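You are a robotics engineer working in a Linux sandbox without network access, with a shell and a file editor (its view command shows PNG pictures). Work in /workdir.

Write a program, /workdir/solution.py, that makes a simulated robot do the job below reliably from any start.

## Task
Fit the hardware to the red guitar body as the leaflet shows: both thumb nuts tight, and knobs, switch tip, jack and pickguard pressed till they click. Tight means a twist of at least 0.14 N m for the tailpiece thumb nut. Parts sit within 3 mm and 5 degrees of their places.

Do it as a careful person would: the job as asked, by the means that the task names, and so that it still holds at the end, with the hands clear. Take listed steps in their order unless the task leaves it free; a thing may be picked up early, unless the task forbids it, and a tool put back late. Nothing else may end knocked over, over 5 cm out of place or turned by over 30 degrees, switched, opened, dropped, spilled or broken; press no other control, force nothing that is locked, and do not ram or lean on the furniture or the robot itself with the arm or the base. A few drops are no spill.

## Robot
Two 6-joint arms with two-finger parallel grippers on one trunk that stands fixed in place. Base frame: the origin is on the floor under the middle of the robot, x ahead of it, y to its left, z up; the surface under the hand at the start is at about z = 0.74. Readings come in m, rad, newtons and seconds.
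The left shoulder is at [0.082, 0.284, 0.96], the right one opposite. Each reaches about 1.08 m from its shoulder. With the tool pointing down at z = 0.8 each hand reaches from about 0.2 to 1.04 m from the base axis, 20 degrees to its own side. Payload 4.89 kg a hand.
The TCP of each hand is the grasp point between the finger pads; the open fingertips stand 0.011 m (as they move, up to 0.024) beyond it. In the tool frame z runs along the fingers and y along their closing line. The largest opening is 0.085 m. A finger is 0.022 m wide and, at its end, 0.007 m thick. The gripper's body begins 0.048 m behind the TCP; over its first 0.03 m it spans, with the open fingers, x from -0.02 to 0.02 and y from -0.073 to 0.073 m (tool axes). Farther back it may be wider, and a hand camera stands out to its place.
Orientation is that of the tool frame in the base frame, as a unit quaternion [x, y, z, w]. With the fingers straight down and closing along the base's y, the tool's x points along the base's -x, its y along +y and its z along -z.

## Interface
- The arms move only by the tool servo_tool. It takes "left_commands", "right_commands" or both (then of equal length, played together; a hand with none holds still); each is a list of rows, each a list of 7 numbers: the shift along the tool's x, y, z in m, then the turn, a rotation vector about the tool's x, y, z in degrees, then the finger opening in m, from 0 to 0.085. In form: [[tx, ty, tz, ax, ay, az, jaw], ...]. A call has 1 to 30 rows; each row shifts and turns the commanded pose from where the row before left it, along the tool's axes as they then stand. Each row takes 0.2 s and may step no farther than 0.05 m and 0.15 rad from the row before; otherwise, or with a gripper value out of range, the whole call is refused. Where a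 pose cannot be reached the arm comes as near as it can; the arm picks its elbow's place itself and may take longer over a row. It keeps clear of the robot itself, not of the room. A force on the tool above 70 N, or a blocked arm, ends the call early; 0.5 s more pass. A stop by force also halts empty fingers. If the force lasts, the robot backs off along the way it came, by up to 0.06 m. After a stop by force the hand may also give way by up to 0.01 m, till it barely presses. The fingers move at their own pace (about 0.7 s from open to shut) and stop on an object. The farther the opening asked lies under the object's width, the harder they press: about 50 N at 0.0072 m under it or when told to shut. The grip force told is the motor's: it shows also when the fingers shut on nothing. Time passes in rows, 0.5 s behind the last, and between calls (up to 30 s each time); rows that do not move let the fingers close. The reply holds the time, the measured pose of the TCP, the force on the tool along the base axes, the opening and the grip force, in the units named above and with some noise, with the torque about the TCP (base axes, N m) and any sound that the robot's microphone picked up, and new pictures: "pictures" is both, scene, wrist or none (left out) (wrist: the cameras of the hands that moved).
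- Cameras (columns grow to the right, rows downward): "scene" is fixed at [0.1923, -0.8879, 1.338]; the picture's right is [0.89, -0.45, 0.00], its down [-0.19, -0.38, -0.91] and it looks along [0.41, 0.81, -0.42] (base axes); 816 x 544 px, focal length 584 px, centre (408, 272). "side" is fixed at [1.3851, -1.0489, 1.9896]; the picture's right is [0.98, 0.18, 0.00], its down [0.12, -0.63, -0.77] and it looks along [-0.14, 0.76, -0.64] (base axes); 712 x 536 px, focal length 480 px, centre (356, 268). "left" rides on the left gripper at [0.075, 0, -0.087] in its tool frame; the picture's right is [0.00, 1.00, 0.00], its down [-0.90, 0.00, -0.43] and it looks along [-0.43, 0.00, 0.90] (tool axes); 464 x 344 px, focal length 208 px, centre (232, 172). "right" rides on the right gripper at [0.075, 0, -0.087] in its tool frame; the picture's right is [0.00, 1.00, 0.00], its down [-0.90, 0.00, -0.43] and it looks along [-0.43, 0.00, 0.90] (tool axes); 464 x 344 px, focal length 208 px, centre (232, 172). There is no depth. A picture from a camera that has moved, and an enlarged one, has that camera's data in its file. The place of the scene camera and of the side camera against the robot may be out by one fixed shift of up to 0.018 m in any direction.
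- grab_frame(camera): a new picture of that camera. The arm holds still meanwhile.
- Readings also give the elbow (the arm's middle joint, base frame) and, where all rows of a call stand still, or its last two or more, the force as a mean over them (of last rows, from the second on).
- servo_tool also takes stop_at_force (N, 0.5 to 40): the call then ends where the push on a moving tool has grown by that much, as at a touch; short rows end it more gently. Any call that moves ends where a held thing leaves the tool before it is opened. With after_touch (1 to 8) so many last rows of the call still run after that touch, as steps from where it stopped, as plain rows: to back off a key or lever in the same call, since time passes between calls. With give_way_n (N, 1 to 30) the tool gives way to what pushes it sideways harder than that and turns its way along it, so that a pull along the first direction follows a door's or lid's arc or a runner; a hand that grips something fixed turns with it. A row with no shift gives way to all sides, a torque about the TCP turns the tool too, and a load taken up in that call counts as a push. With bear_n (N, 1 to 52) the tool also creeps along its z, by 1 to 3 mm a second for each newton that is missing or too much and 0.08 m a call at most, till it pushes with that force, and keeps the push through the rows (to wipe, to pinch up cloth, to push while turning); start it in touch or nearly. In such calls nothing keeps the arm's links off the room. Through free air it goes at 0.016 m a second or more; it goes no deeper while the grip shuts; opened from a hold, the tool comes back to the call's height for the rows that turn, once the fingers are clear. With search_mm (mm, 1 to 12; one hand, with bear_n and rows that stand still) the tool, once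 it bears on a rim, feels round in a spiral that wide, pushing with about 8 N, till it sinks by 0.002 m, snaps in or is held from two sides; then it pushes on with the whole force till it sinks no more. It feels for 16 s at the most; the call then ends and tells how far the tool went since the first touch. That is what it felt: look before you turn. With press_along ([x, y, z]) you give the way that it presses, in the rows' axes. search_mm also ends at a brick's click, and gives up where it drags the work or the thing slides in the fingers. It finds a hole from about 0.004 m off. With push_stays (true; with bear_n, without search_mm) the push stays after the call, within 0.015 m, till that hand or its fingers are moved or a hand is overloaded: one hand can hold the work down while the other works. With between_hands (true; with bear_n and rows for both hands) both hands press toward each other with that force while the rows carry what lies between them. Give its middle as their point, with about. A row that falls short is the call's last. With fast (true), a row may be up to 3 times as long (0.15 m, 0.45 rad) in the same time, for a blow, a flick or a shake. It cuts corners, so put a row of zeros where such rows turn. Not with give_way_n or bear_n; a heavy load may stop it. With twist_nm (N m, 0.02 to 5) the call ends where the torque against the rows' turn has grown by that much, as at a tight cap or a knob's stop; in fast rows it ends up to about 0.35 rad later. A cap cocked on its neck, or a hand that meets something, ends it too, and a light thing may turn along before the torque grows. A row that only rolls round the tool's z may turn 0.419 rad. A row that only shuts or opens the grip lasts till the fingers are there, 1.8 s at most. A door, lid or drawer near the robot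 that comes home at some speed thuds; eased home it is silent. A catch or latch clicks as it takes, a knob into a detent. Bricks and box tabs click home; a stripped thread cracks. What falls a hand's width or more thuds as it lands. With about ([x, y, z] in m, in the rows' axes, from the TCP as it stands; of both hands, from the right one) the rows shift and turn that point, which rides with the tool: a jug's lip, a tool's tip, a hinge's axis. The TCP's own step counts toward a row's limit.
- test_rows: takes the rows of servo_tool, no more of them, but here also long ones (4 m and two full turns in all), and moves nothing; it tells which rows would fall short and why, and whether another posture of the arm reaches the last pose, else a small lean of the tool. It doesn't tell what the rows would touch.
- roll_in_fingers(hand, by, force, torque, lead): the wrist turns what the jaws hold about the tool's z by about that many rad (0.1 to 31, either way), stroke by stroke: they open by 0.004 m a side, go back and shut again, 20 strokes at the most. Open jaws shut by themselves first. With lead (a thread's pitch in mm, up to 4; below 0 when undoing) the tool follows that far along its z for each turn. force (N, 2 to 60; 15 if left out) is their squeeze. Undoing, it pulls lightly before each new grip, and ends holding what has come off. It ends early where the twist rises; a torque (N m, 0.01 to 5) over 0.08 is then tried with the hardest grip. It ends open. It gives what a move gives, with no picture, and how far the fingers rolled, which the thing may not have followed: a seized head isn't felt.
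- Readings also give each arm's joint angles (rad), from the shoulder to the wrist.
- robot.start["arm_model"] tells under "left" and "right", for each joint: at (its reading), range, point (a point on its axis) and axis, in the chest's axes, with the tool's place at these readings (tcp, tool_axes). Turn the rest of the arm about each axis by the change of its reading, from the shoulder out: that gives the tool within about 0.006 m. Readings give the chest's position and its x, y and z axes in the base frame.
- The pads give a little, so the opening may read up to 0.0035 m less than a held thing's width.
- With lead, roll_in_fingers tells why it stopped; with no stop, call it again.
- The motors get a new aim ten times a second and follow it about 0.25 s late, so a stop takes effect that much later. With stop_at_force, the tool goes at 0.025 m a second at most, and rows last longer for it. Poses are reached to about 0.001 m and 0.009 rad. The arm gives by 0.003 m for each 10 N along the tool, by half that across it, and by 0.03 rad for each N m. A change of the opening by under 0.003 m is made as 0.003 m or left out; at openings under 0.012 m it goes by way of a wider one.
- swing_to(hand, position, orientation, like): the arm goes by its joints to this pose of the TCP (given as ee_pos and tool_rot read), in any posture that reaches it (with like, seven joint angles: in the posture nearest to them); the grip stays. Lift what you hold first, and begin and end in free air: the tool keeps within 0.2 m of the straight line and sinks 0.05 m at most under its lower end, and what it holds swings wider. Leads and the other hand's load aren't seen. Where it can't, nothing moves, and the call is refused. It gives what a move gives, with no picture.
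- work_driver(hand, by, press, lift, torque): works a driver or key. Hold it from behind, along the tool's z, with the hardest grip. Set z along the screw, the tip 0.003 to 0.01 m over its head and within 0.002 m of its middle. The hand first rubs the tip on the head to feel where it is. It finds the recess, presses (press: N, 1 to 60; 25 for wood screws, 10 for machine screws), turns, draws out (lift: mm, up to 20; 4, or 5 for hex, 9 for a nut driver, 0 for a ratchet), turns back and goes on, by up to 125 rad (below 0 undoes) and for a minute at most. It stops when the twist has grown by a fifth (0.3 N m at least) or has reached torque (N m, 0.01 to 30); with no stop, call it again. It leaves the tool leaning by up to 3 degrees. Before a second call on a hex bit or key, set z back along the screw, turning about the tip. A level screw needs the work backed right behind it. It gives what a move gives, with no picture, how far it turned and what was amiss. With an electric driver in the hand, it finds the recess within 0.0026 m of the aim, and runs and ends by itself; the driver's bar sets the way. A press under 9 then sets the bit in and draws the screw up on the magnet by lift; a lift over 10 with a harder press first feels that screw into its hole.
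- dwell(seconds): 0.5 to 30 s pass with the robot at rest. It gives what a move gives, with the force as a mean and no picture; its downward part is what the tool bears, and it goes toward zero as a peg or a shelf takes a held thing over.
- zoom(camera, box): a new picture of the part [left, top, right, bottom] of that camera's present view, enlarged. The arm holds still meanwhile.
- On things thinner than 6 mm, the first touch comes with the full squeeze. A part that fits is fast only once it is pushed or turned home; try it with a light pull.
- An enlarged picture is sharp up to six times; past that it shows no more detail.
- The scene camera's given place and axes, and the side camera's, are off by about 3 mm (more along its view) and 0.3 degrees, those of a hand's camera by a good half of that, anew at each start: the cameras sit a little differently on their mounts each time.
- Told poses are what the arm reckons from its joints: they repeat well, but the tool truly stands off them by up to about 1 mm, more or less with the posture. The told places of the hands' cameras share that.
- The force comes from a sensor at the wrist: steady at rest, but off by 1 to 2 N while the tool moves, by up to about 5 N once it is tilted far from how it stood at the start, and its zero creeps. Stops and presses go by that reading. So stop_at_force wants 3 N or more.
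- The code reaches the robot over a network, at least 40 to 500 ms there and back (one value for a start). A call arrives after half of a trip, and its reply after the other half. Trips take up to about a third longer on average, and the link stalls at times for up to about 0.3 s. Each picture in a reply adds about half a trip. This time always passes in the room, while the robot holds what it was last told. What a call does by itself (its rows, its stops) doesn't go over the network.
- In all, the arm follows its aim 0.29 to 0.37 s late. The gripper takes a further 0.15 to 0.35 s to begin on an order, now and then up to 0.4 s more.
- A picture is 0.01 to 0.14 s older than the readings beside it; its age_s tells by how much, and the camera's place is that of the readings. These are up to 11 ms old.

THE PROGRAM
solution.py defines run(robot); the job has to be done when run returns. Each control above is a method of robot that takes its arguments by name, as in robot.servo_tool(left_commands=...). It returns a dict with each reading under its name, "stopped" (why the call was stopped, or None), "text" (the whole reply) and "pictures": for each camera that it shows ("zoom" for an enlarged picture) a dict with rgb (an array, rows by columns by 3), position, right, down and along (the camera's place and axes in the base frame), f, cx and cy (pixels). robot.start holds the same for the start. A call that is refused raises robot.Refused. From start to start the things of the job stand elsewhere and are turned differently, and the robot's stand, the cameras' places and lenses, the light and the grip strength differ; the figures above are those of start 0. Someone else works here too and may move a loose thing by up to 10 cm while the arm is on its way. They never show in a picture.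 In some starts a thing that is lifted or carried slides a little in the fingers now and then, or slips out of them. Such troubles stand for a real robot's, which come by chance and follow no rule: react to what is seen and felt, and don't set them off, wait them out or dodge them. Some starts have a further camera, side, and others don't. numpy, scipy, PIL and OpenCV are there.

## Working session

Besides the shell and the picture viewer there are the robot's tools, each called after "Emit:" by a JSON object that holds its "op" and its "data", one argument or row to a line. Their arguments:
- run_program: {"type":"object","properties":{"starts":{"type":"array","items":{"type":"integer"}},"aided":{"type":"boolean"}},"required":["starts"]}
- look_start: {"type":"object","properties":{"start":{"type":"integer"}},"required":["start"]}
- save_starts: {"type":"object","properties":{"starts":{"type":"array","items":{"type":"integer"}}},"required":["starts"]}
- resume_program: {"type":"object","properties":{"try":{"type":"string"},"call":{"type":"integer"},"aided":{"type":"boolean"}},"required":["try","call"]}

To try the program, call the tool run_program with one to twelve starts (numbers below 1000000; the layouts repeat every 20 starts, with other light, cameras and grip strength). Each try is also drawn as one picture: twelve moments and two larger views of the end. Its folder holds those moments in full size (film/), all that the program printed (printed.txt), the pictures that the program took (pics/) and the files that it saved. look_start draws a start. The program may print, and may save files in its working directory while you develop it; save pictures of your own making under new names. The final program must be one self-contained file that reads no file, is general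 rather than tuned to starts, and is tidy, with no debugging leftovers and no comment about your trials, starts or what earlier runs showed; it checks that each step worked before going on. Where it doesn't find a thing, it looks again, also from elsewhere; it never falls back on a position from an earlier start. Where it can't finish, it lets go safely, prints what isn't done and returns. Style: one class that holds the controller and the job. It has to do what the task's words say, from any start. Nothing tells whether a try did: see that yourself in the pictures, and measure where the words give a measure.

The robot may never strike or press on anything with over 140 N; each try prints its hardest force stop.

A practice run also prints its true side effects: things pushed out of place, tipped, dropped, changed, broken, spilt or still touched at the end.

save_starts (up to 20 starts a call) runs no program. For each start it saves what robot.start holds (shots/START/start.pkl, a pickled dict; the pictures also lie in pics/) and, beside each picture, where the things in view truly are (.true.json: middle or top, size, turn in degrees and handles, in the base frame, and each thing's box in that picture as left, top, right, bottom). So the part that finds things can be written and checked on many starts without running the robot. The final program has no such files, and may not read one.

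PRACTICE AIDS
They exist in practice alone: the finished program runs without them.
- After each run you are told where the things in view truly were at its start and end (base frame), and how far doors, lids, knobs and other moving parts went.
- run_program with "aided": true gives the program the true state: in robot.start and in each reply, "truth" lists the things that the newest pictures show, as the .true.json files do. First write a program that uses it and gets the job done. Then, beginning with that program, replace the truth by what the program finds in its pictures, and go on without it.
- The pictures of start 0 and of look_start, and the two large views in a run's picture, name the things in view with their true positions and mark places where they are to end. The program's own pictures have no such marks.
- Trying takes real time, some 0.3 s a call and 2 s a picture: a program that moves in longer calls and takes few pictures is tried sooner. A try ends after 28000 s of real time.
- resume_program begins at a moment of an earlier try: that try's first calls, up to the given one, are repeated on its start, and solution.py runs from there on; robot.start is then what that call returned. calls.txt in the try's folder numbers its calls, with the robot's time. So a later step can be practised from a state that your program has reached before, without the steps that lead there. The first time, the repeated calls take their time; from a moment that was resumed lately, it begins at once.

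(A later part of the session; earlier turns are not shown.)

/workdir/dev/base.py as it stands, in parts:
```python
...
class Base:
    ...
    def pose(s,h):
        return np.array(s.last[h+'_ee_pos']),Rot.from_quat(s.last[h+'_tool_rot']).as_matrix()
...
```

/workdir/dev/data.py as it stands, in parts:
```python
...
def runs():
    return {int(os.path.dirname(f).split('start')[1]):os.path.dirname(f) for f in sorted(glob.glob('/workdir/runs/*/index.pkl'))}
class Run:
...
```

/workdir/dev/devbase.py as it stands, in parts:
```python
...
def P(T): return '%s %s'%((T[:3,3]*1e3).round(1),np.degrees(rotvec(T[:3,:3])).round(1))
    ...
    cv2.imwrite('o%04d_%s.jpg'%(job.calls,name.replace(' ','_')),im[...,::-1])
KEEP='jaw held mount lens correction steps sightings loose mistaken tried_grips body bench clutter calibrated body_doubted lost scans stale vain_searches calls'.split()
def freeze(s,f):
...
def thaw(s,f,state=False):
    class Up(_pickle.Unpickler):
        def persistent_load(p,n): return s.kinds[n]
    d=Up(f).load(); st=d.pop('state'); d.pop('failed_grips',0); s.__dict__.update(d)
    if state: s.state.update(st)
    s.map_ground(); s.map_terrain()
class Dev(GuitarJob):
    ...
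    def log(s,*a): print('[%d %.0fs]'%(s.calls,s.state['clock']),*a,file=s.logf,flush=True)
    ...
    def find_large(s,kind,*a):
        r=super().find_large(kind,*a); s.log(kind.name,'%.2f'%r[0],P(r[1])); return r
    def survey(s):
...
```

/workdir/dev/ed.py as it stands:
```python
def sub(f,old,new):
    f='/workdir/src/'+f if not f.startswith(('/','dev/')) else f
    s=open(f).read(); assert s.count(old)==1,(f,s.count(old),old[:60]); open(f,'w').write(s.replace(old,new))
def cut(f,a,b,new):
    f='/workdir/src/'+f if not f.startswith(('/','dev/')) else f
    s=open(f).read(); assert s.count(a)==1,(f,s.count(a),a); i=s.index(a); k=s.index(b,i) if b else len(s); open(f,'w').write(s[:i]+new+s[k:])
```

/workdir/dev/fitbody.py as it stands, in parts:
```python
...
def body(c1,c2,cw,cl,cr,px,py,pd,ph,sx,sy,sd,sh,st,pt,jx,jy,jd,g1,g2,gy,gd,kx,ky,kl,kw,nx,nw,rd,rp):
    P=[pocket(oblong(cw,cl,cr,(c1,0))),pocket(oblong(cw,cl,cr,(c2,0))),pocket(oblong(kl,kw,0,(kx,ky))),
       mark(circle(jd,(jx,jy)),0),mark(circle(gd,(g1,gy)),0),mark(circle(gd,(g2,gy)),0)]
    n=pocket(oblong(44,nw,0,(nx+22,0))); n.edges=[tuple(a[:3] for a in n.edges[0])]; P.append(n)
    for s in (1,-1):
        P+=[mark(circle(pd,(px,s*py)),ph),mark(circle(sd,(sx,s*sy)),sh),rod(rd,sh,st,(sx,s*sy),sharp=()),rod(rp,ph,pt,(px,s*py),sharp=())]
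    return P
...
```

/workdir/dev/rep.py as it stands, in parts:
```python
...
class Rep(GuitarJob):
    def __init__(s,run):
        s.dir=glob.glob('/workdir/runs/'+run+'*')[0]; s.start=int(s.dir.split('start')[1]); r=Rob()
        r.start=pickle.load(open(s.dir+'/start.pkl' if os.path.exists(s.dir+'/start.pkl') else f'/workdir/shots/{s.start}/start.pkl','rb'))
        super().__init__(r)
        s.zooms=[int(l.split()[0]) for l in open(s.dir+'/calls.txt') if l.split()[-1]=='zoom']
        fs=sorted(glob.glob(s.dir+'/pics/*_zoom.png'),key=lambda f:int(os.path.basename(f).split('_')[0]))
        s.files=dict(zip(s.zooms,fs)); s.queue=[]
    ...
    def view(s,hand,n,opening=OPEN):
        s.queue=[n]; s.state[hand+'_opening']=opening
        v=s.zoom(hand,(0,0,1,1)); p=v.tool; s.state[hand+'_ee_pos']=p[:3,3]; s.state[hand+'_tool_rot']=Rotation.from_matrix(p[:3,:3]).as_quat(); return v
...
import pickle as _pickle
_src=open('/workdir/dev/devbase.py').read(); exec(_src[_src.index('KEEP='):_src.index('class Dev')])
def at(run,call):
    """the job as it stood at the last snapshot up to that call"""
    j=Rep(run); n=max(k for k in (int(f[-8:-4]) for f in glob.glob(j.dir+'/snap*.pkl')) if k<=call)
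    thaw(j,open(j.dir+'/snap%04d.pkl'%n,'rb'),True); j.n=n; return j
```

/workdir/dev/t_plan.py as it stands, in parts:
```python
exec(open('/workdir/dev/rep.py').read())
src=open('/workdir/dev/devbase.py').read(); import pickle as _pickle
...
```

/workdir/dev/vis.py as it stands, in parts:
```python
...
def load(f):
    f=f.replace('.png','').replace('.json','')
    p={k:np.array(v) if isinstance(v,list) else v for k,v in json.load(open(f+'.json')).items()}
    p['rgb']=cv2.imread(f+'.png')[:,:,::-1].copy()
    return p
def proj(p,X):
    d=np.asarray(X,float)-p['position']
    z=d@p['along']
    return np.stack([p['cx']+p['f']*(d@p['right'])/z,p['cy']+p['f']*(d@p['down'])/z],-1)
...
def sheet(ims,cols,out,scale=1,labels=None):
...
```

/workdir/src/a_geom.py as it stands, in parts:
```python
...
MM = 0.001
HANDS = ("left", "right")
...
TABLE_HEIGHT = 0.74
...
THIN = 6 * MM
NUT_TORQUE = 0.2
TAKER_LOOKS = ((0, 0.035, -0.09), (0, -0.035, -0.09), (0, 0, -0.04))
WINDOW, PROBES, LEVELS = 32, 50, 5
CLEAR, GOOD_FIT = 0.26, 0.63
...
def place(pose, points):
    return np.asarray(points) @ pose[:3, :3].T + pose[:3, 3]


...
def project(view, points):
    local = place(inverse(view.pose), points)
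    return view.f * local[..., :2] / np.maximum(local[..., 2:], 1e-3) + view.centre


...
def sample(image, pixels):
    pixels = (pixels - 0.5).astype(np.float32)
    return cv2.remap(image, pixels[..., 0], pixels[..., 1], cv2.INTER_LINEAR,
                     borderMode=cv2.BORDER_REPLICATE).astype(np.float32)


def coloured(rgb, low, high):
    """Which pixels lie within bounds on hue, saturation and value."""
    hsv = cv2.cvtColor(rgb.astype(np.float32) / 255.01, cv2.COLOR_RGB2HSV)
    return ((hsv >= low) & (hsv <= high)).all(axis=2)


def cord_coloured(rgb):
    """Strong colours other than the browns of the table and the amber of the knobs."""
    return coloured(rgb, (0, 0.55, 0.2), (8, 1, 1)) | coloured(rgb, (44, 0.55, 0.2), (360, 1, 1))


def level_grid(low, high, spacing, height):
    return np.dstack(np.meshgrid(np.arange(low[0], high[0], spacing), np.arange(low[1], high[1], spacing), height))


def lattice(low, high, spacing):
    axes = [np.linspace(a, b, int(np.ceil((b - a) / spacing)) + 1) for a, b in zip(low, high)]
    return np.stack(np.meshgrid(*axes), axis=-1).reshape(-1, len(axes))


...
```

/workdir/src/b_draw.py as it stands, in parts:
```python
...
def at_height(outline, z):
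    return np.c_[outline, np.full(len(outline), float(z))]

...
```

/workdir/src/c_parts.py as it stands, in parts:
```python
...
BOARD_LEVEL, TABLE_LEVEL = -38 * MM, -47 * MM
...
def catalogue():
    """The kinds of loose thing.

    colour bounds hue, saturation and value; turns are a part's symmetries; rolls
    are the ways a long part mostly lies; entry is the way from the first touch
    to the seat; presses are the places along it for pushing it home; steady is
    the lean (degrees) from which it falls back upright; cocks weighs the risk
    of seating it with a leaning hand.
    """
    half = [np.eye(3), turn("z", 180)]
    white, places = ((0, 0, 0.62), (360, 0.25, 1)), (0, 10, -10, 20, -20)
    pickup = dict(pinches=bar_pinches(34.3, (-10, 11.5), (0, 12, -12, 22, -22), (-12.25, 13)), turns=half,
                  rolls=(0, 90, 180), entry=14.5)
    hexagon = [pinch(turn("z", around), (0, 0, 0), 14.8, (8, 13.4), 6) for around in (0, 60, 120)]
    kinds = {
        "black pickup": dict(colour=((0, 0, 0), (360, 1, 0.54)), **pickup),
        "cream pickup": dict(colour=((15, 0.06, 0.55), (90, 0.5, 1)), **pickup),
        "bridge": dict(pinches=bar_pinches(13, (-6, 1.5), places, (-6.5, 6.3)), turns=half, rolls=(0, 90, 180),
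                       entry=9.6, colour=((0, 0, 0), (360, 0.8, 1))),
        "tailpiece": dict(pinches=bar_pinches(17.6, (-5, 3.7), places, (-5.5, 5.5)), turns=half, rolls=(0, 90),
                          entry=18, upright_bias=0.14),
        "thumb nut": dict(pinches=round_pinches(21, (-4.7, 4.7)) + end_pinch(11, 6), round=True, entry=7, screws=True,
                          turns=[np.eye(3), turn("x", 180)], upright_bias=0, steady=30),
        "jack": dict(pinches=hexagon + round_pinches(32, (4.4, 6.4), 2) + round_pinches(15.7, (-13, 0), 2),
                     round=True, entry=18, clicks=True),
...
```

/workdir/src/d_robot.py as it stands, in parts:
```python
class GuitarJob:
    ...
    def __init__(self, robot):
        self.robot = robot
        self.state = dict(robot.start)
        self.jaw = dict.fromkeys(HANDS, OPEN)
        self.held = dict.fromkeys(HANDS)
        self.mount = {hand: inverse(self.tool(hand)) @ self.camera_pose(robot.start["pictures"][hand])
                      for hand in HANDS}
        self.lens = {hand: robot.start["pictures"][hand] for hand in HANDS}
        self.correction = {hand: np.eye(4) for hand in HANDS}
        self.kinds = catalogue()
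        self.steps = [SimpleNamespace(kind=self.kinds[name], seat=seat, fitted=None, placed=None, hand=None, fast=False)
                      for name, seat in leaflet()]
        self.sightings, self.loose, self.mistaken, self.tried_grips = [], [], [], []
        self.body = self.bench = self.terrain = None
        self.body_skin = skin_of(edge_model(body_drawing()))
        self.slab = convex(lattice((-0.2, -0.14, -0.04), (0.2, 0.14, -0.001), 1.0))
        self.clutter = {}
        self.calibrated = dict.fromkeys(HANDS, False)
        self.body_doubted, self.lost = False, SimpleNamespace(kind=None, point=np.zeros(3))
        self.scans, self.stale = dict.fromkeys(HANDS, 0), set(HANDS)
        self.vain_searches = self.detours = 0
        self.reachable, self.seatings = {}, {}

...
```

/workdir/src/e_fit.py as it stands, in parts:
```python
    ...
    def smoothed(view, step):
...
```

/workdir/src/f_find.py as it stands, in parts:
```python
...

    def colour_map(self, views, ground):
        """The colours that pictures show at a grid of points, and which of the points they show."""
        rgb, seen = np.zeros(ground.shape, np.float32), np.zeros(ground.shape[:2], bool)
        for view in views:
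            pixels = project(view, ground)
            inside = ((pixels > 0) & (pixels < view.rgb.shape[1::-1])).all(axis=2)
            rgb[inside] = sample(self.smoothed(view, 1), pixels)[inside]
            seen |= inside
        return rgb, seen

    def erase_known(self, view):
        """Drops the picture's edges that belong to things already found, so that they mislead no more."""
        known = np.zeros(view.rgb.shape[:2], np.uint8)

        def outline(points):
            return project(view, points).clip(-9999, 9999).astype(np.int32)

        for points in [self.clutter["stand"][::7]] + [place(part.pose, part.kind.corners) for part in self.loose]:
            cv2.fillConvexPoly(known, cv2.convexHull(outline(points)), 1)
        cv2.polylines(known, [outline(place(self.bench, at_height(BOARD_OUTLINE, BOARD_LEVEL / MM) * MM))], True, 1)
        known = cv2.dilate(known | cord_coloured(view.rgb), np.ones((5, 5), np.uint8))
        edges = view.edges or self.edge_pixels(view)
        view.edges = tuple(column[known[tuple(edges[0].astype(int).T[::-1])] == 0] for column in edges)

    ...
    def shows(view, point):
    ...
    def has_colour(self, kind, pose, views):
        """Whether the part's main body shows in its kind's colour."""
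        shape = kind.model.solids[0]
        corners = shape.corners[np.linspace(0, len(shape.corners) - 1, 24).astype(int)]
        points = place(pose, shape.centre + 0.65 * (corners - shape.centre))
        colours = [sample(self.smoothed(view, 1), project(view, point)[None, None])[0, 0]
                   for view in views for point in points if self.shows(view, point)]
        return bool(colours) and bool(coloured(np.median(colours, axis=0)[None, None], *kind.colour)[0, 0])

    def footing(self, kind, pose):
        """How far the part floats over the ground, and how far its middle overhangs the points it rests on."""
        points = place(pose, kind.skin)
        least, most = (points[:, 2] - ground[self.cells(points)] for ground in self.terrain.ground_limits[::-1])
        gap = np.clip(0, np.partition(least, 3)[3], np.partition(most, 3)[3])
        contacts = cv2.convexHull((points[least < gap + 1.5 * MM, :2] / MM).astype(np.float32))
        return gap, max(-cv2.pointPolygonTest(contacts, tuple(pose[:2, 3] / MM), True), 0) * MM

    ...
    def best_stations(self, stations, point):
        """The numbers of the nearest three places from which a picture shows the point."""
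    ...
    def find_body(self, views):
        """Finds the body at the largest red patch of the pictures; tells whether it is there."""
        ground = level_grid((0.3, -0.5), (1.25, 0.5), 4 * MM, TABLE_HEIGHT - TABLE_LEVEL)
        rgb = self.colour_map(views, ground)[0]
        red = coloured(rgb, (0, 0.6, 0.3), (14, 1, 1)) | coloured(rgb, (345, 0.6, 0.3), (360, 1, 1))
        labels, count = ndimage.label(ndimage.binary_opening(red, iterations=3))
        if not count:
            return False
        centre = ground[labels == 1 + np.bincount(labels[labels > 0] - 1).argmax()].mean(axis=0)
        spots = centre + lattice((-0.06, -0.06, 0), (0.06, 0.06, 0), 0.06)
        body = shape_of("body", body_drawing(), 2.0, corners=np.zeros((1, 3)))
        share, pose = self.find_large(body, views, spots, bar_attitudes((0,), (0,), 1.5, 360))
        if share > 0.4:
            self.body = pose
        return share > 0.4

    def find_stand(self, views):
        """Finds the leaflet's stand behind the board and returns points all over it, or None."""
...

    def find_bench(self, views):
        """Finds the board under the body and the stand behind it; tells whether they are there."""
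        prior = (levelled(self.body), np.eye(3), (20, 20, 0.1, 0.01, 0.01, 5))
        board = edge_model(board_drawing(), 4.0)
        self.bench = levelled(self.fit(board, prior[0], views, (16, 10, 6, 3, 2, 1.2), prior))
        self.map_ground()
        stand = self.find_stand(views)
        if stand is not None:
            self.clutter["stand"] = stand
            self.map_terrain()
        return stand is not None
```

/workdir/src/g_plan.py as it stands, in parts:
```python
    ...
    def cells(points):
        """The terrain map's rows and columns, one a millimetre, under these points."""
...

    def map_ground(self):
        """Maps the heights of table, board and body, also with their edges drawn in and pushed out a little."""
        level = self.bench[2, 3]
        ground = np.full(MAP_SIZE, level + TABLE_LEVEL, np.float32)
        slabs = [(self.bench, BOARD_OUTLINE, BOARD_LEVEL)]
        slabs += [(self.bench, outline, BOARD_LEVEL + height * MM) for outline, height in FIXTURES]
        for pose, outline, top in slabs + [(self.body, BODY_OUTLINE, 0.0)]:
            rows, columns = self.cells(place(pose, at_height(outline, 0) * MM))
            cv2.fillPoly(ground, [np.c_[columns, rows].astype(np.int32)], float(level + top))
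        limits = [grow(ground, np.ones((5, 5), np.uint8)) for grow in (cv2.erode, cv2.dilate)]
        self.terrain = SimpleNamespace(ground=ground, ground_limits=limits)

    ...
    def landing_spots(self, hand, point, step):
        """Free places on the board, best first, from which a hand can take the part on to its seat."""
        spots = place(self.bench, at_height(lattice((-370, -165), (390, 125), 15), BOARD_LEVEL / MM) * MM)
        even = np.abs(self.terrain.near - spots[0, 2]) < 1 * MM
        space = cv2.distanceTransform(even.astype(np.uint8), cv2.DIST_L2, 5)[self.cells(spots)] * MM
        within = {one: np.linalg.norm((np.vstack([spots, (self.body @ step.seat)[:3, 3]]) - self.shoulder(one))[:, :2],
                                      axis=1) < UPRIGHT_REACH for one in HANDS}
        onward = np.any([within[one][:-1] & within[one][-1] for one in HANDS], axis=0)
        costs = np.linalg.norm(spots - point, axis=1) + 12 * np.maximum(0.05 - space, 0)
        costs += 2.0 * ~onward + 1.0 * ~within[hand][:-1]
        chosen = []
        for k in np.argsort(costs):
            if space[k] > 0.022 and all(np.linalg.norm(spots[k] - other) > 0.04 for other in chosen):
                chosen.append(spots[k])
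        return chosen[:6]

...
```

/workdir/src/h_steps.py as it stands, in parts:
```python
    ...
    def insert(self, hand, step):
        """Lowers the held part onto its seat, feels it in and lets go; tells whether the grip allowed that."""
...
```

```bash
cd /workdir && ls runs | tr '\n' ' '; echo; ls runs/023_start208 | head -30; ls runs/023_start208/snap* | head -5; head -20 runs/023_start208/log.txt | cut -c1-400; head -70 runs/023_start208/calls.txt | tr '\n' ';'; df -h /workdir | tail -1
```

```text
002_start5 003_start5 004_start0 005_start0 006_start0 006_start19 007_start21 007_start22 007_start23 007_start24 007_start25 007_start26 007_start28 007_start34 007_start35 007_start36 007_start37 007_start38 008_start40 008_start47 008_start50 008_start51 009_start7 010_start107 011_start100 011_start101 011_start102 011_start103 011_start104 011_start105 011_start106 011_start108 011_start109 011_start110 011_start111 011_start112 013_start123 013_start128 013_start130 013_start136 013_start138 013_start139 014_start140 014_start142 014_start145 014_start151 014_start153 014_start155 014_start157 014_start158 015_start140 016_start140 017_start157 018_start163 018_start164 018_start166 018_start167 018_start169 018_start171 018_start172 018_start177 019_start183 019_start184 019_start187 019_start189 019_start192 019_start197 020_start189 021_start189 022_start189 023_start200 023_start202 023_start205 023_start208 023_start210 023_start214 023_start216 023_start218 
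calls.txt
film
film.png
log.txt
o0066_map.png
o0073_insp_black_pickup.jpg
o0088_held_black_pickup.jpg
o0096_held_black_pickup.jpg
o0112_exam_black_pickup.jpg
o0169_map.png
o0178_exam_cream_pickup.jpg
o0236_map.png
o0242_insp_cream_pickup.jpg
o0248_insp_cream_pickup.jpg
o0306_map.png
o0315_exam_cream_pickup.jpg
o0373_map.png
o0431_map.png
o0489_map.png
o0495_insp_cream_pickup.jpg
o0504_exam_cream_pickup.jpg
o0562_map.png
o0568_insp_cream_pickup.jpg
o0574_insp_cream_pickup.jpg
o0580_insp_cream_pickup.jpg
o0586_insp_cream_pickup.jpg
o0592_insp_cream_pickup.jpg
o0650_map.png
o0656_insp_cream_pickup.jpg
o0665_exam_cream_pickup.jpg
runs/023_start208/snap0008.pkl
runs/023_start208/snap0088.pkl
runs/023_start208/snap0103.pkl
runs/023_start208/snap0112.pkl
runs/023_start208/snap0169.pkl
[3 9s] calibrate left True [ 0.7 -1.6 -4. ] [-0.  -0.1 -0.1]
[7 17s] calibrate right True [ 0.4  1.6 -0.6] [-0.1  0.1  0.1]
[8 17s] body 0.73 [734.7   1.1 784.6] [  0.    0.2 -90. ]
[8 17s] stand 0.96 [943.1  -5.7 740.3] [  0.1   0.1 -76.8]
[66 69s] SURVEY ['left', 'right'] 112s control plate [ 881. -310.  764.] t9 0.81/0.58; pickguard [ 566. -242.  754.] t21 0.81/0.61; black pickup [810. 336. 760.] t1 0.74/0.56; switch tip [ 650. -225.  756.] t87 0.91/0.51; jack [ 619. -420.  754.] t0 0.76/0.49; thumb nut [581. 164. 755.] t0 0.70/0.44; tailpiece [667. 391. 755.] t10 0.63/0.29; knob [ 767. -304.  757.] t0 0.58/0.38; knob [ 759. -266.
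[73 114s] inspect black pickup [809.9 335.2 761.9] tilt 1.1 share 0.77 rating 0.50 | truth d [-0.1  0.2  0.9] tilt 0
[73 114s] plan seat left cost 1.8 lean 1 grip lean 0 width 34.3 spread 48.0 in hand [ 0.   0.  25.3] [-180.   -0.   -0.] t 0
[76 119s]   last look 0.82
[88 143s]   held 0.88  [-0.1 -0.   0.1] [-0.3 -0.2 -0.1] w 34.0
[95 154s]   body 0.90 [-0.2  0.5  2.4] [ 0.1 -0.1  0. ]
[96 154s]   held 0.83  [ 0.3 -0.1 -0.4] [ 0.4  0.3 -0.1] w 34.0
[100 163s]     over [-0.6 -0.2 17.6] F [ 0.2  0.5 -1.1] w 34.0
[101 168s]     felt [-0.3 -0.2  1.2] F [0.1 0.1 0.9] w 34.0
[102 170s]     let go F [0.1 0.1 0.9] w 34.0 sprang [ 0.  -0.1  0. ]
[112 180s]   body 0.87 [-0.1  0.4  0.1] [-0.   0.   0.1]
[112 180s] EXAM black pickup ok share 0.86 aside 0.4 above 0.2 lean 0.9  | truth d [0.5 0.7 0.6] tilt 0
[112 180s] TROUBLE no cream pickup is in sight
[169 225s] SURVEY ['left', 'right'] 95s control plate [ 881. -310.  765.] t9 0.80/0.60; pickguard [ 566. -242.  754.] t22 0.80/0.60; jack [ 618. -419.  755.] t0 0.81/0.48; switch tip [ 649. -225.  756.] t90 0.90/0.40; thumb nut [582. 164. 754.] t0 0.70/0.52; thumb nut [546. 239. 750.] t35 0.67/0.43; knob [ 766. -304.  758.] t9 0.62/0.39; tailpiece [667. 391. 755.] t11 0.61/0.26; knob [ 884. -402. 
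[169 225s] TROUBLE no cream pickup is in sight
[178 268s]   body 0.77 [ 0.4 -1.3  0.6] [-0.  -0.1 -0.2]
1 8.7 s servo_tool;2 9.0 s zoom;3 9.6 s zoom;4 14.6 s zoom;5 17.1 s servo_tool;6 17.4 s zoom;7 18.0 s zoom;8 22.8 s zoom;9 27.3 s servo_tool;10 29.3 s servo_tool;11 29.6 s zoom;12 30.1 s zoom;13 30.6 s zoom;14 31.1 s zoom;15 31.5 s zoom;16 32.0 s zoom;17 34.1 s servo_tool;18 34.5 s zoom;19 35.0 s zoom;20 35.4 s zoom;21 35.9 s zoom;22 36.4 s zoom;23 36.9 s zoom;24 39.3 s servo_tool;25 39.7 s zoom;26 40.2 s zoom;27 40.7 s zoom;28 41.2 s zoom;29 41.7 s zoom;30 42.2 s zoom;31 44.3 s servo_tool;32 44.6 s zoom;33 45.1 s zoom;34 45.6 s zoom;35 46.1 s zoom;36 46.5 s zoom;37 47.0 s zoom;38 50.1 s servo_tool;39 53.7 s servo_tool;40 54.0 s zoom;41 54.5 s zoom;42 55.0 s zoom;43 55.5 s zoom;44 56.0 s zoom;45 56.5 s zoom;46 58.6 s servo_tool;47 58.9 s zoom;48 59.4 s zoom;49 59.9 s zoom;50 60.3 s zoom;51 60.8 s zoom;52 61.2 s zoom;53 63.6 s servo_tool;54 64.0 s zoom;55 64.5 s zoom;56 65.0 s zoom;57 65.5 s zoom;58 66.0 s zoom;59 66.6 s zoom;60 68.7 s servo_tool;61 69.0 s zoom;62 69.5 s zoom;63 70.0 s zoom;64 70.5 s zoom;65 71.0 s zoom;66 71.5 s zoom;67 104.6 s servo_tool;68 108.8 s servo_tool;69 109.1 s zoom;70 111.4 s servo_tool;/dev/vda        252G  7.7G   74G  10% /
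```

```bash
cd /workdir && cat > /tmp/col3.py <<'EOF'
exec(open('/workdir/dev/rep.py').read())
np.set_printoptions(precision=2,suppress=True,linewidth=200)
def hsv(c): return cv2.cvtColor(np.array(c,np.float32)[None,None]/255.01,cv2.COLOR_RGB2HSV)[0,0]
def colour(j,kind,pose,views):
    shape = kind.model.solids[0]
    corners = shape.corners[np.linspace(0, len(shape.corners) - 1, 24).astype(int)]
    points = place(pose, shape.centre + 0.65 * (corners - shape.centre))
    return [(view.hand,sample(j.smoothed(view, 1), project(view, point)[None, None])[0, 0]) for view in views for point in points if j.shows(view, point)]
out=[]
for d in sorted(glob.glob('/workdir/runs/*')):
    run=os.path.basename(d); snaps=sorted(glob.glob(d+'/snap*.pkl'))
    if len(snaps)<2 or not os.path.exists(d+'/start.pkl'): continue
    try:
        j=Rep(run)
        if len(j.zooms)<54 or int(snaps[0][-8:-4])>20: continue
        thaw(j,open(snaps[1],'rb'),True)
    except Exception as e: print(run,repr(e)[:80]); continue
    z=j.zooms
    grey={}
    g=place(j.bench,at_height(lattice((-370,-165),(390,125),15),BOARD_LEVEL/MM)*MM)
    g=g[np.abs(j.terrain.ground[j.cells(g)]-g[0,2])<MM]
    for k,h in enumerate(HANDS):
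        v=j.view(h,z[3*k+2]); rgb,seen=j.colour_map([v],g[None]); grey[h]=np.median(rgb[seen],axis=0)
    st=[[j.view(h,n) for n in z[6+24*k+6*i:6+24*k+6*i+6]] for k,h in enumerate(HANDS) for i in range(4)]
    for p in j.loose:
        if p.rating>0.3:
            views=sum((st[k] for k in j.best_stations(st,p.pose[:3,3])),[])
            c=colour(j,p.kind,p.pose,views)
            if c: out.append((run,p.kind.name,np.median([x[1] for x in c],axis=0),np.median([x[1]/grey[x[0]]*150 for x in c],axis=0),np.median([x[1]/grey[x[0]]*grey[x[0]].mean() for x in c],axis=0)))
pickle.dump(out,open('/tmp/col3.pkl','wb'))
q=[0,3,10,50,90,97,100]
for n in sorted({o[1] for o in out}):
    print(n,sum(o[1]==n for o in out))
    for i,l in ((2,'raw'),(3,'rel')):
        A=np.array([hsv(o[i]) for o in out if o[1]==n])
        print('  ',l,*[np.percentile(A[:,k],q) for k in range(3)])
EOF
OMP_NUM_THREADS=1 timeout 550 python3 /tmp/col3.py
```

```text
black pickup 3
   raw [ 36.55  39.76  47.24  90.   138.   146.4  150.  ] [0.02 0.04 0.08 0.29 0.74 0.82 0.85] [0.03 0.04 0.06 0.17 0.19 0.2  0.2 ]
   rel [ 36.21  39.81  48.22  96.23 187.04 202.93 209.74] [0.04 0.06 0.09 0.26 0.72 0.81 0.84] [0.03 0.03 0.05 0.15 0.18 0.19 0.19]
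bridge 23
   raw [23.4  24.98 28.05 40.   46.32 48.4  48.49] [0.16 0.16 0.2  0.37 0.54 0.61 0.64] [0.38 0.39 0.43 0.52 0.6  0.66 0.74]
   rel [23.06 25.32 27.65 40.89 48.24 49.27 49.27] [0.1  0.13 0.17 0.3  0.53 0.58 0.62] [0.39 0.41 0.44 0.48 0.55 0.6  0.63]
control plate 24
   raw [ 31.84  34.45  36.7   45.44  71.45  97.74 140.  ] [0.02 0.03 0.05 0.11 0.21 0.3  0.42] [0.43 0.44 0.49 0.6  0.77 0.83 0.85]
   rel [30.24 32.07 39.63 47.65 70.66 78.07 79.58] [0.02 0.03 0.04 0.06 0.16 0.22 0.35] [0.36 0.44 0.5  0.58 0.73 0.75 0.76]
cream pickup 22
   raw [37.5  38.09 38.88 46.61 50.43 53.55 57.65] [0.2  0.2  0.21 0.25 0.3  0.31 0.31] [0.7  0.73 0.8  0.9  0.96 0.99 1.  ]
   rel [43.67 44.34 45.05 47.34 50.13 63.39 75.08] [0.16 0.16 0.17 0.2  0.22 0.24 0.24] [0.68 0.68 0.74 0.84 0.93 0.97 1.01]
jack 20
   raw [ 35.29  35.39  37.18  43.71  54.73  98.24 120.  ] [0.02 0.04 0.07 0.11 0.17 0.19 0.2 ] [0.36 0.38 0.39 0.57 0.69 0.74 0.77]
   rel [ 34.45  35.64  36.77  50.02  84.96 102.24 112.21] [0.03 0.03 0.03 0.08 0.11 0.13 0.14] [0.39 0.41 0.42 0.49 0.66 0.68 0.69]
knob 50
   raw [34.47 35.93 37.73 41.03 43.43 43.62 43.81] [0.59 0.6  0.66 0.86 0.91 0.93 0.94] [0.6  0.79 0.81 0.91 0.97 1.   1.  ]
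   rel [35.48 36.61 39.21 41.58 42.83 45.79 45.93] [0.54 0.55 0.65 0.86 0.9  0.92 0.93] [0.65 0.65 0.73 0.87 0.91 0.96 1.  ]
patch plug 132
   raw [  1.67   2.41   3.1   48.72 215.53 216.99 217.8 ] [0.51 0.54 0.58 0.73 0.8  0.84 0.87] [0.48 0.52 0.59 0.79 0.94 0.99 1.  ]
   rel [  1.14   2.05   2.42  48.17 216.79 217.38 219.1 ] [0.48 0.55 0.58 0.74 0.8  0.83 0.88] [0.52 0.54 0.58 0.74 0.91 0.93 1.01]
pickguard 24
   raw [  0.    24.84  38.44  54.35 103.5  136.25 153.33] [0.   0.   0.01 0.06 0.09 0.11 0.11] [0.85 0.87 0.91 0.95 1.   1.   1.  ]
   rel [ 40.85  44.25  48.55  87.69 199.71 222.43 228.47] [0.   0.01 0.01 0.03 0.04 0.07 0.11] [0.74 0.76 0.78 0.93 0.98 1.06 1.11]
switch tip 23
   raw [37.3  37.74 38.45 45.48 68.   75.96 84.55] [0.04 0.04 0.05 0.09 0.14 0.16 0.17] [0.83 0.85 0.88 0.94 1.   1.   1.  ]
   rel [ 37.68  39.4   40.38  49.09 124.98 208.71 208.94] [0.04 0.04 0.04 0.06 0.08 0.08 0.08] [0.71 0.72 0.74 0.91 1.02 1.06 1.11]
tailpiece 22
   raw [32.   32.31 34.05 43.71 55.95 60.   60.  ] [0.07 0.07 0.09 0.17 0.25 0.31 0.38] [0.32 0.33 0.36 0.48 0.62 0.83 0.9 ]
   rel [ 35.93  38.27  41.37  44.35  62.04 148.95 158.19] [0.02 0.03 0.04 0.11 0.21 0.24 0.28] [0.28 0.34 0.38 0.45 0.59 0.69 0.77]
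thumb nut 36
   raw [ 30.    30.67  32.96  45.96  59.14  74.05 145.  ] [0.02 0.03 0.08 0.14 0.19 0.24 0.26] [0.33 0.39 0.41 0.55 0.78 0.84 0.94]
   rel [ 36.85  37.09  39.63  47.3   97.02 171.09 196.01] [0.01 0.01 0.02 0.08 0.13 0.13 0.18] [0.38 0.38 0.41 0.5  0.69 0.83 0.9 ]
```

```bash
cd /workdir && cat > /tmp/col4.py <<'EOF'
import sys; sys.path.insert(0,'/workdir/dev')
from vis import *
import os,pickle
np.set_printoptions(precision=2,suppress=True,linewidth=200)
def hsv(c): return cv2.cvtColor(np.array(c,np.float32)[None,None]/255.01,cv2.COLOR_RGB2HSV)[0,0]
out=[];ims=[];lab=[]
for d in sorted(os.listdir('shots'),key=int):
    for cam in ('left','right'):
        p=load(f'shots/{d}/pics/000_{cam}.png')
        g=np.array([(x,y,0.74) for x in np.linspace(.45,.55,8) for y in np.linspace(-.5,.5,60)]+[(x,y,0.74) for x in np.linspace(.5,1.,28) for y in (-.52,-.47,.47,.52)])
        uv=proj(p,g).astype(int); h,w=p['rgb'].shape[:2]; m=((uv>=0)&(uv<(w,h))).all(1)
        if m.sum()<30: continue
        c=np.median(p['rgb'][uv[m,1],uv[m,0]],axis=0); out.append((*hsv(c),c[0]/c[1]))
    if int(d)>=310: ims.append(p['rgb']); lab.append(d)
A=np.array(out); q=[0,2,10,50,90,98,100]
for k in range(4): print(np.percentile(A[:,k],q))
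rows=pickle.load(open('/tmp/col.pkl','rb'))
print('body R/G',np.percentile([x[5]/x[6] for x in rows['half-size guitar body']],q))
sheet(ims,6,'view/a.png',0.55,lab)
EOF
python3 /tmp/col4.py
```

```text
[23.48 26.39 28.06 32.71 38.34 41.5  50.91]
[0.17 0.23 0.28 0.36 0.42 0.45 0.46]
[0.38 0.44 0.48 0.58 0.69 0.74 0.79]
[1.04 1.09 1.12 1.2  1.27 1.32 1.35]
body R/G [2.17 2.32 2.57 3.19 3.88 4.23 4.4 ]
```

View /workdir/view/a.png

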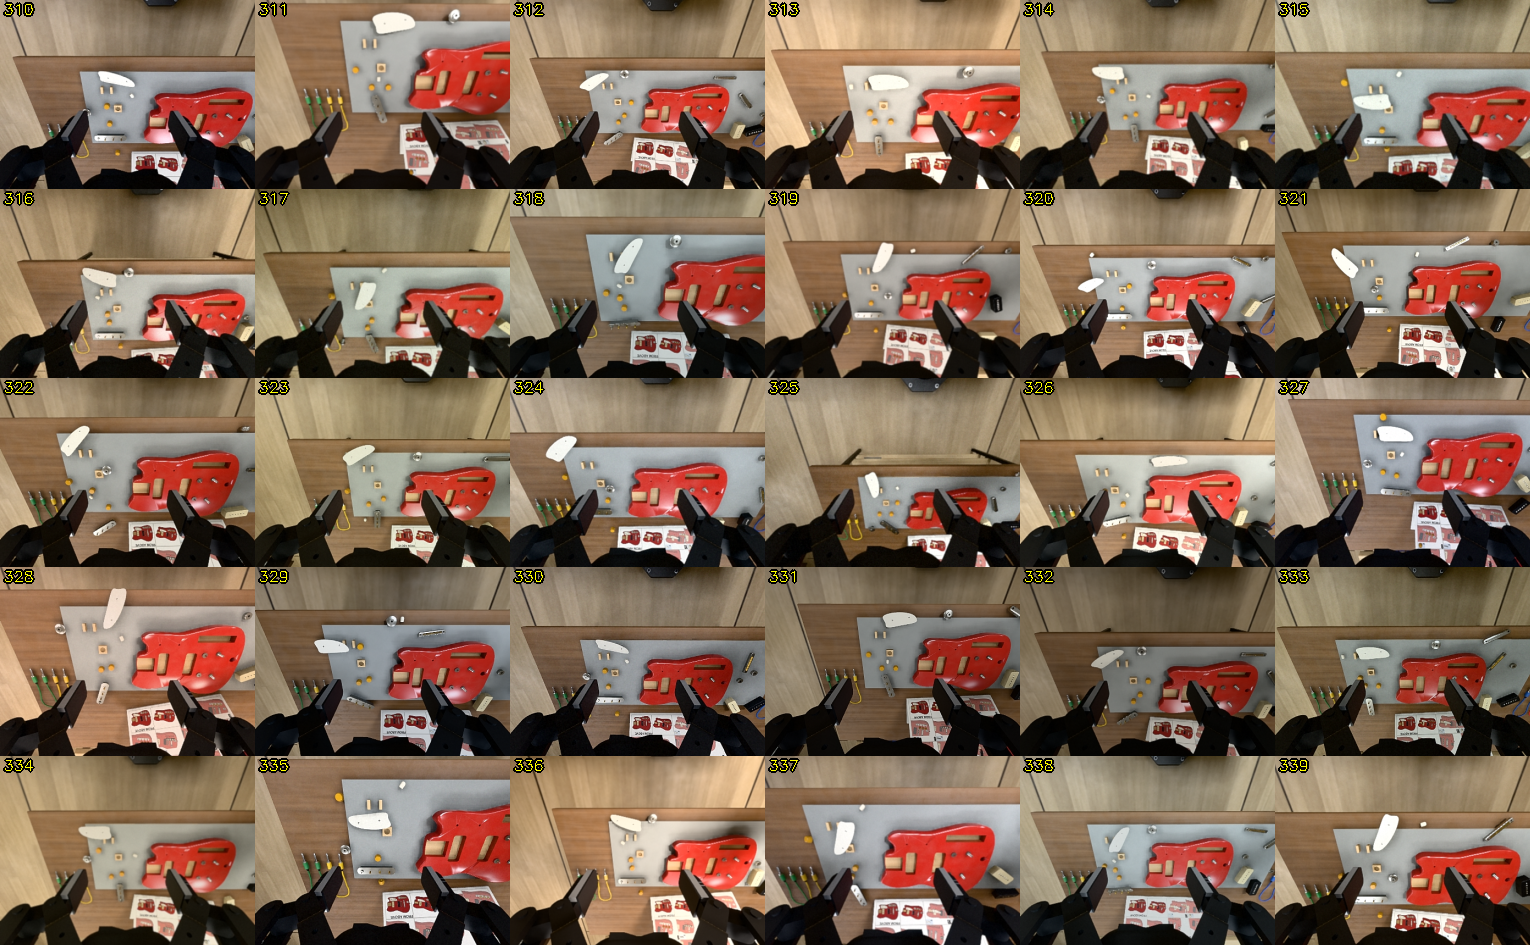

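```bash
cd /workdir && cat dev/ed.py && python3 - <<'EOF'
import sys; sys.path.insert(0,'dev')
from ed import *
sub('src/a_geom.py','''    return ((hsv >= low) & (hsv <= high)).all(axis=2)''','''    return ((hsv >= low) & (np.minimum(hsv, (360, 1, 1)) <= high)).all(axis=2)''')
sub('src/a_geom.py','''NUT_TORQUE = 0.2
''','''NUT_TORQUE = 0.2
GREY = 150.0
''')
sub('src/d_robot.py','''        self.kinds = catalogue()
''','''        self.balance = {hand: np.ones(3) for hand in HANDS}
        self.kinds = catalogue()
''')
sub('src/f_find.py','''    def colour_map(self, views, ground):''','''    def colours(self, view, points):
        """The colours that a picture shows at a grid of points, balanced so that the board is a middle grey."""
        return sample(self.smoothed(view, 1), project(view, points)) * self.balance[view.hand]

    def colour_map(self, views, ground):''')
sub('src/f_find.py','''            rgb[inside] = sample(self.smoothed(view, 1), pixels)[inside]''','''            rgb[inside] = self.colours(view, ground)[inside]''')
sub('src/f_find.py','''cord_coloured(view.rgb), np.ones''','''cord_coloured(view.rgb * self.balance[view.hand]), np.ones''')
cut('src/f_find.py','''        """Whether the part's main body shows in its kind's colour."""''','''    def footing(''','''        """Whether the part's main body shows in its kind's colour, the more leniently the longer it is sought."""
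        shape = kind.model.solids[0]
        corners = shape.corners[np.linspace(0, len(shape.corners) - 1, 24).astype(int)]
        points = place(pose, shape.centre + 0.65 * (corners - shape.centre))
        colours = [self.colours(view, point[None, None]) for view in views for point in points
                   if self.shows(view, point)]
        slack = self.vain_searches * np.array([[-1], [1]]) * (20, 0.06, 0.05)
        return bool(colours) and bool(coloured(np.median(colours, axis=0), *(kind.colour + slack))[0, 0])

''')
sub('src/f_find.py','''        red = coloured(rgb, (0, 0.6, 0.3), (14, 1, 1)) | coloured(rgb, (345, 0.6, 0.3), (360, 1, 1))
''','''        red = rgb[..., 0] > np.maximum(2 * rgb[..., 1:].max(axis=2), 60)
''')
sub('src/f_find.py','''        self.map_ground()
        stand = self.find_stand(views)
''','''        self.map_ground()
        self.balance_colours(views)
        stand = self.find_stand(views)
''')
sub('src/f_find.py','''    def find_bench(self, views):''','''    def balance_colours(self, views):
        """Takes each camera's colour cast and brightness from the bare board."""
        spots = self.board_spots()
        bare = spots[self.terrain.ground_limits[1][self.cells(spots)] < spots[:, 2] + 1 * MM]
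        for view in views:
            rgb, seen = self.colour_map([view], bare[None])
            self.balance[view.hand] *= GREY / np.median(rgb[seen], axis=0)

    def find_bench(self, views):''')
sub('src/g_plan.py','''        spots = place(self.bench, at_height(lattice((-370, -165), (390, 125), 15), BOARD_LEVEL / MM) * MM)
''','''        spots = self.board_spots()
''')
sub('src/g_plan.py','''    def map_ground(self):''','''    def board_spots(self):
        return place(self.bench, at_height(lattice((-370, -165), (390, 125), 15), BOARD_LEVEL / MM) * MM)

    def map_ground(self):''')
sub('src/c_parts.py','''((0, 0, 0.62), (360, 0.25, 1))''','''((0, 0, 0.6), (360, 0.25, 1))''')
sub('src/c_parts.py','''((0, 0, 0), (360, 1, 0.54))''','''((0, 0, 0), (360, 1, 0.52))''')
sub('src/c_parts.py','''((15, 0.06, 0.55), (90, 0.5, 1))''','''((10, 0.04, 0.55), (100, 0.5, 1))''')
sub('dev/devbase.py',"KEEP='jaw held","KEEP='balance jaw held")
sub('dev/devbase.py','''        r=super().find_large(kind,*a); s.log(kind.name,'%.2f'%r[0],P(r[1])); return r''','''        r=super().find_large(kind,*a); s.log(kind.name,'%.2f'%r[0],P(r[1]),[(150/b).round() for b in s.balance.values()]); return r''')
EOF
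cat > /tmp/t14.py <<'EOF'
exec(open('/workdir/dev/rep.py').read())
for d in sorted(glob.glob('/workdir/runs/*')):
    run=os.path.basename(d); snaps=sorted(glob.glob(d+'/snap*.pkl'))
    if len(snaps)<2 or not os.path.exists(d+'/start.pkl') or int(snaps[0][-8:-4])>20: continue
    try: j=Rep(run); thaw(j,open(snaps[0],'rb'),True)
    except Exception as e: continue
    z=j.zooms; views=[j.view(h,z[3*k+2]) for k,h in enumerate(HANDS)]
    ground = level_grid((0.3, -0.5), (1.25, 0.5), 4 * MM, TABLE_HEIGHT - TABLE_LEVEL)
    rgb = j.colour_map(views, ground)[0]
    red = rgb[..., 0] > np.maximum(2 * rgb[..., 1:].max(axis=2), 60)
    labels, count = ndimage.label(ndimage.binary_opening(red, iterations=3)); n=np.bincount(labels[labels > 0] - 1)
    centre = ground[labels == 1 + n.argmax()].mean(axis=0)
    tab=j.colour_map(views,level_grid((0.53,-0.5),(0.55,0.5),0.01,0.74)); t=np.median(tab[0][tab[1]],axis=0)
    j.balance_colours(views)
    print(run,np.sort(n)[::-1][:3],(centre-j.body[:3,3])[:2]*1e3,'table R/G %.2f'%(t[0]/t[1]),[(150/b).round() for b in j.balance.values()])
EOF
OMP_NUM_THREADS=1 timeout 550 python3 /tmp/t14.py
```

```text
def sub(f,old,new):
    f='/workdir/src/'+f if not f.startswith(('/','dev/')) else f
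    s=open(f).read(); assert s.count(old)==1,(f,s.count(old),old[:60]); open(f,'w').write(s.replace(old,new))
def cut(f,a,b,new):
    f='/workdir/src/'+f if not f.startswith(('/','dev/')) else f
    s=open(f).read(); assert s.count(a)==1,(f,s.count(a),a); i=s.index(a); k=s.index(b,i) if b else len(s); open(f,'w').write(s[:i]+new+s[k:])Traceback (most recent call last):
  File "<stdin>", line 3, in <module>
  File "/workdir/dev/ed.py", line 3, in sub
    s=open(f).read(); assert s.count(old)==1,(f,s.count(old),old[:60]); open(f,'w').write(s.replace(old,new))
      ~~~~^^^
FileNotFoundError: [Errno 2] No such file or directory: '/workdir/src/src/a_geom.py'
Traceback (most recent call last):
  File "/tmp/t14.py", line 14, in <module>
    j.balance_colours(views)
    ^^^^^^^^^^^^^^^^^
AttributeError: 'Rep' object has no attribute 'balance_colours'
```

```bash
cd /workdir && sed -i "s#f='/workdir/src/'+f if not f.startswith(('/','dev/')) else f#f='/workdir/src/'+f if not f.startswith(('/','dev/','src/')) else f#" dev/ed.py && python3 - <<'EOF'
import sys; sys.path.insert(0,'dev')
from ed import *
sub('src/a_geom.py','''    return ((hsv >= low) & (hsv <= high)).all(axis=2)''','''    return ((hsv >= low) & (np.minimum(hsv, (360, 1, 1)) <= high)).all(axis=2)''')
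sub('src/a_geom.py','''NUT_TORQUE = 0.2
''','''NUT_TORQUE = 0.2
GREY = 150.0
''')
sub('src/d_robot.py','''        self.kinds = catalogue()
''','''        self.balance = {hand: np.ones(3) for hand in HANDS}
        self.kinds = catalogue()
''')
sub('src/f_find.py','''    def colour_map(self, views, ground):''','''    def colours(self, view, points):
        """The colours that a picture shows at a grid of points, balanced so that the board is a middle grey."""
        return sample(self.smoothed(view, 1), project(view, points)) * self.balance[view.hand]

    def colour_map(self, views, ground):''')
sub('src/f_find.py','''            rgb[inside] = sample(self.smoothed(view, 1), pixels)[inside]''','''            rgb[inside] = self.colours(view, ground)[inside]''')
sub('src/f_find.py','''cord_coloured(view.rgb), np.ones''','''cord_coloured(view.rgb * self.balance[view.hand]), np.ones''')
cut('src/f_find.py','''        """Whether the part's main body shows in its kind's colour."""''','''    def footing(''','''        """Whether the part's main body shows in its kind's colour, the more leniently the longer it is sought."""
        shape = kind.model.solids[0]
        corners = shape.corners[np.linspace(0, len(shape.corners) - 1, 24).astype(int)]
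        points = place(pose, shape.centre + 0.65 * (corners - shape.centre))
        colours = [self.colours(view, point[None, None]) for view in views for point in points
                   if self.shows(view, point)]
        slack = self.vain_searches * np.array([[-1], [1]]) * (20, 0.06, 0.05)
        return bool(colours) and bool(coloured(np.median(colours, axis=0), *(kind.colour + slack))[0, 0])

''')
sub('src/f_find.py','''        red = coloured(rgb, (0, 0.6, 0.3), (14, 1, 1)) | coloured(rgb, (345, 0.6, 0.3), (360, 1, 1))
''','''        red = rgb[..., 0] > np.maximum(2 * rgb[..., 1:].max(axis=2), 60)
''')
sub('src/f_find.py','''        self.map_ground()
        stand = self.find_stand(views)
''','''        self.map_ground()
        self.balance_colours(views)
        stand = self.find_stand(views)
''')
sub('src/f_find.py','''    def find_bench(self, views):''','''    def balance_colours(self, views):
        """Takes each camera's colour cast and brightness from the bare board."""
        spots = self.board_spots()
        bare = spots[self.terrain.ground_limits[1][self.cells(spots)] < spots[:, 2] + 1 * MM]
        for view in views:
            rgb, seen = self.colour_map([view], bare[None])
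            self.balance[view.hand] *= GREY / np.median(rgb[seen], axis=0)

    def find_bench(self, views):''')
sub('src/g_plan.py','''        spots = place(self.bench, at_height(lattice((-370, -165), (390, 125), 15), BOARD_LEVEL / MM) * MM)
''','''        spots = self.board_spots()
''')
sub('src/g_plan.py','''    def map_ground(self):''','''    def board_spots(self):
        return place(self.bench, at_height(lattice((-370, -165), (390, 125), 15), BOARD_LEVEL / MM) * MM)

    def map_ground(self):''')
sub('src/c_parts.py','''((0, 0, 0.62), (360, 0.25, 1))''','''((0, 0, 0.6), (360, 0.25, 1))''')
sub('src/c_parts.py','''((0, 0, 0), (360, 1, 0.54))''','''((0, 0, 0), (360, 1, 0.52))''')
sub('src/c_parts.py','''((15, 0.06, 0.55), (90, 0.5, 1))''','''((10, 0.04, 0.55), (100, 0.5, 1))''')
sub('dev/devbase.py',"KEEP='jaw held","KEEP='balance jaw held")
sub('dev/devbase.py','''        r=super().find_large(kind,*a); s.log(kind.name,'%.2f'%r[0],P(r[1])); return r''','''        r=super().find_large(kind,*a); s.log(kind.name,'%.2f'%r[0],P(r[1]),[(150/b).round() for b in s.balance.values()]); return r''')
EOF
OMP_NUM_THREADS=1 timeout 550 python3 /tmp/t14.py
```

```text
014_start140 [3397   53   32] [-3.6  9.3] table R/G 1.27 [array([156., 156., 152.]), array([144., 143., 137.])]
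014_start142 [3426   57   40] [-3.8  9.8] table R/G 1.34 [array([165., 157., 145.]), array([150., 147., 139.])]
014_start145 [2421  398  344] [-51.6  24.3] table R/G 1.16 [array([177., 165., 158.]), array([171., 167., 167.])]
014_start151 [3470   68   25] [ 0.1 11.2] table R/G 1.19 [array([160., 161., 162.]), array([145., 152., 154.])]
014_start153 [3428   64   39] [ 8.  17.3] table R/G 1.27 [array([190., 183., 173.]), array([230., 221., 205.])]
014_start155 [3347   73   32] [-4.7  3.5] table R/G 1.30 [array([133., 131., 123.]), array([127., 128., 124.])]
014_start157 [2805  355  106] [-22.4  -5.5] table R/G 1.13 [array([182., 183., 177.]), array([170., 169., 163.])]
014_start158 [3301   81   36] [-7.4  4.6] table R/G 1.39 [array([111., 102.,  94.]), array([153., 145., 136.])]
018_start163 [3786   92   39] [ 0.6 11.1] table R/G 1.15 [array([163., 164., 165.]), array([182., 175., 173.])]
018_start164 [3652   68   36] [ 2.3 14.3] table R/G 1.26 [array([181., 176., 166.]), array([192., 185., 173.])]
018_start166 [3541   72   25] [ 5.5 15.3] table R/G 1.24 [array([180., 179., 174.]), array([165., 165., 163.])]
018_start167 [3300   77   25] [-8.2  4.3] table R/G 1.29 [array([160., 156., 153.]), array([162., 162., 158.])]
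018_start169 [2784  402   87] [-30.8  30.8] table R/G 1.14 [array([138., 139., 134.]), array([160., 154., 147.])]
018_start171 [3550   60   25] [ 2.6 13.8] table R/G 1.20 [array([150., 149., 142.]), array([127., 132., 132.])]
018_start172 [3144   94   25] [-8.7  4.1] table R/G 1.24 [array([179., 181., 173.]), array([180., 181., 182.])]
018_start177 [3693  134   32] [ 1.6 11.5] table R/G 1.16 [array([157., 158., 146.]), array([179., 174., 160.])]
023_start200 [3553   90   36] [-2.8 10.5] table R/G 1.28 [array([140., 140., 129.]), array([135., 132., 128.])]
023_start202 [3548   85   40] [-2.2 10. ] table R/G 1.34 [array([145., 140., 133.]), array([169., 163., 156.])]
023_start205 [2954  450  133] [-31.6  28. ] table R/G 1.15 [array([159., 155., 146.]), array([149., 145., 137.])]
023_start208 [3545  104   25] [ 4.4 13.1] table R/G 1.14 [array([154., 175., 182.]), array([146., 152., 147.])]
023_start210 [3367   57   25] [-9.9  1.9] table R/G 1.28 [array([138., 140., 137.]), array([130., 129., 126.])]
023_start214 [3574   53   44] [-11.2   7.7] table R/G 1.43 [array([127., 118., 110.]), array([143., 136., 130.])]
023_start216 [2920  272   96] [-27.4  28.2] table R/G 1.11 [array([184., 183., 173.]), array([182., 174., 166.])]
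023_start218 [3295   90   48] [-9.3  5.4] table R/G 1.31 [array([187., 178., 171.]), array([162., 157., 152.])]
```

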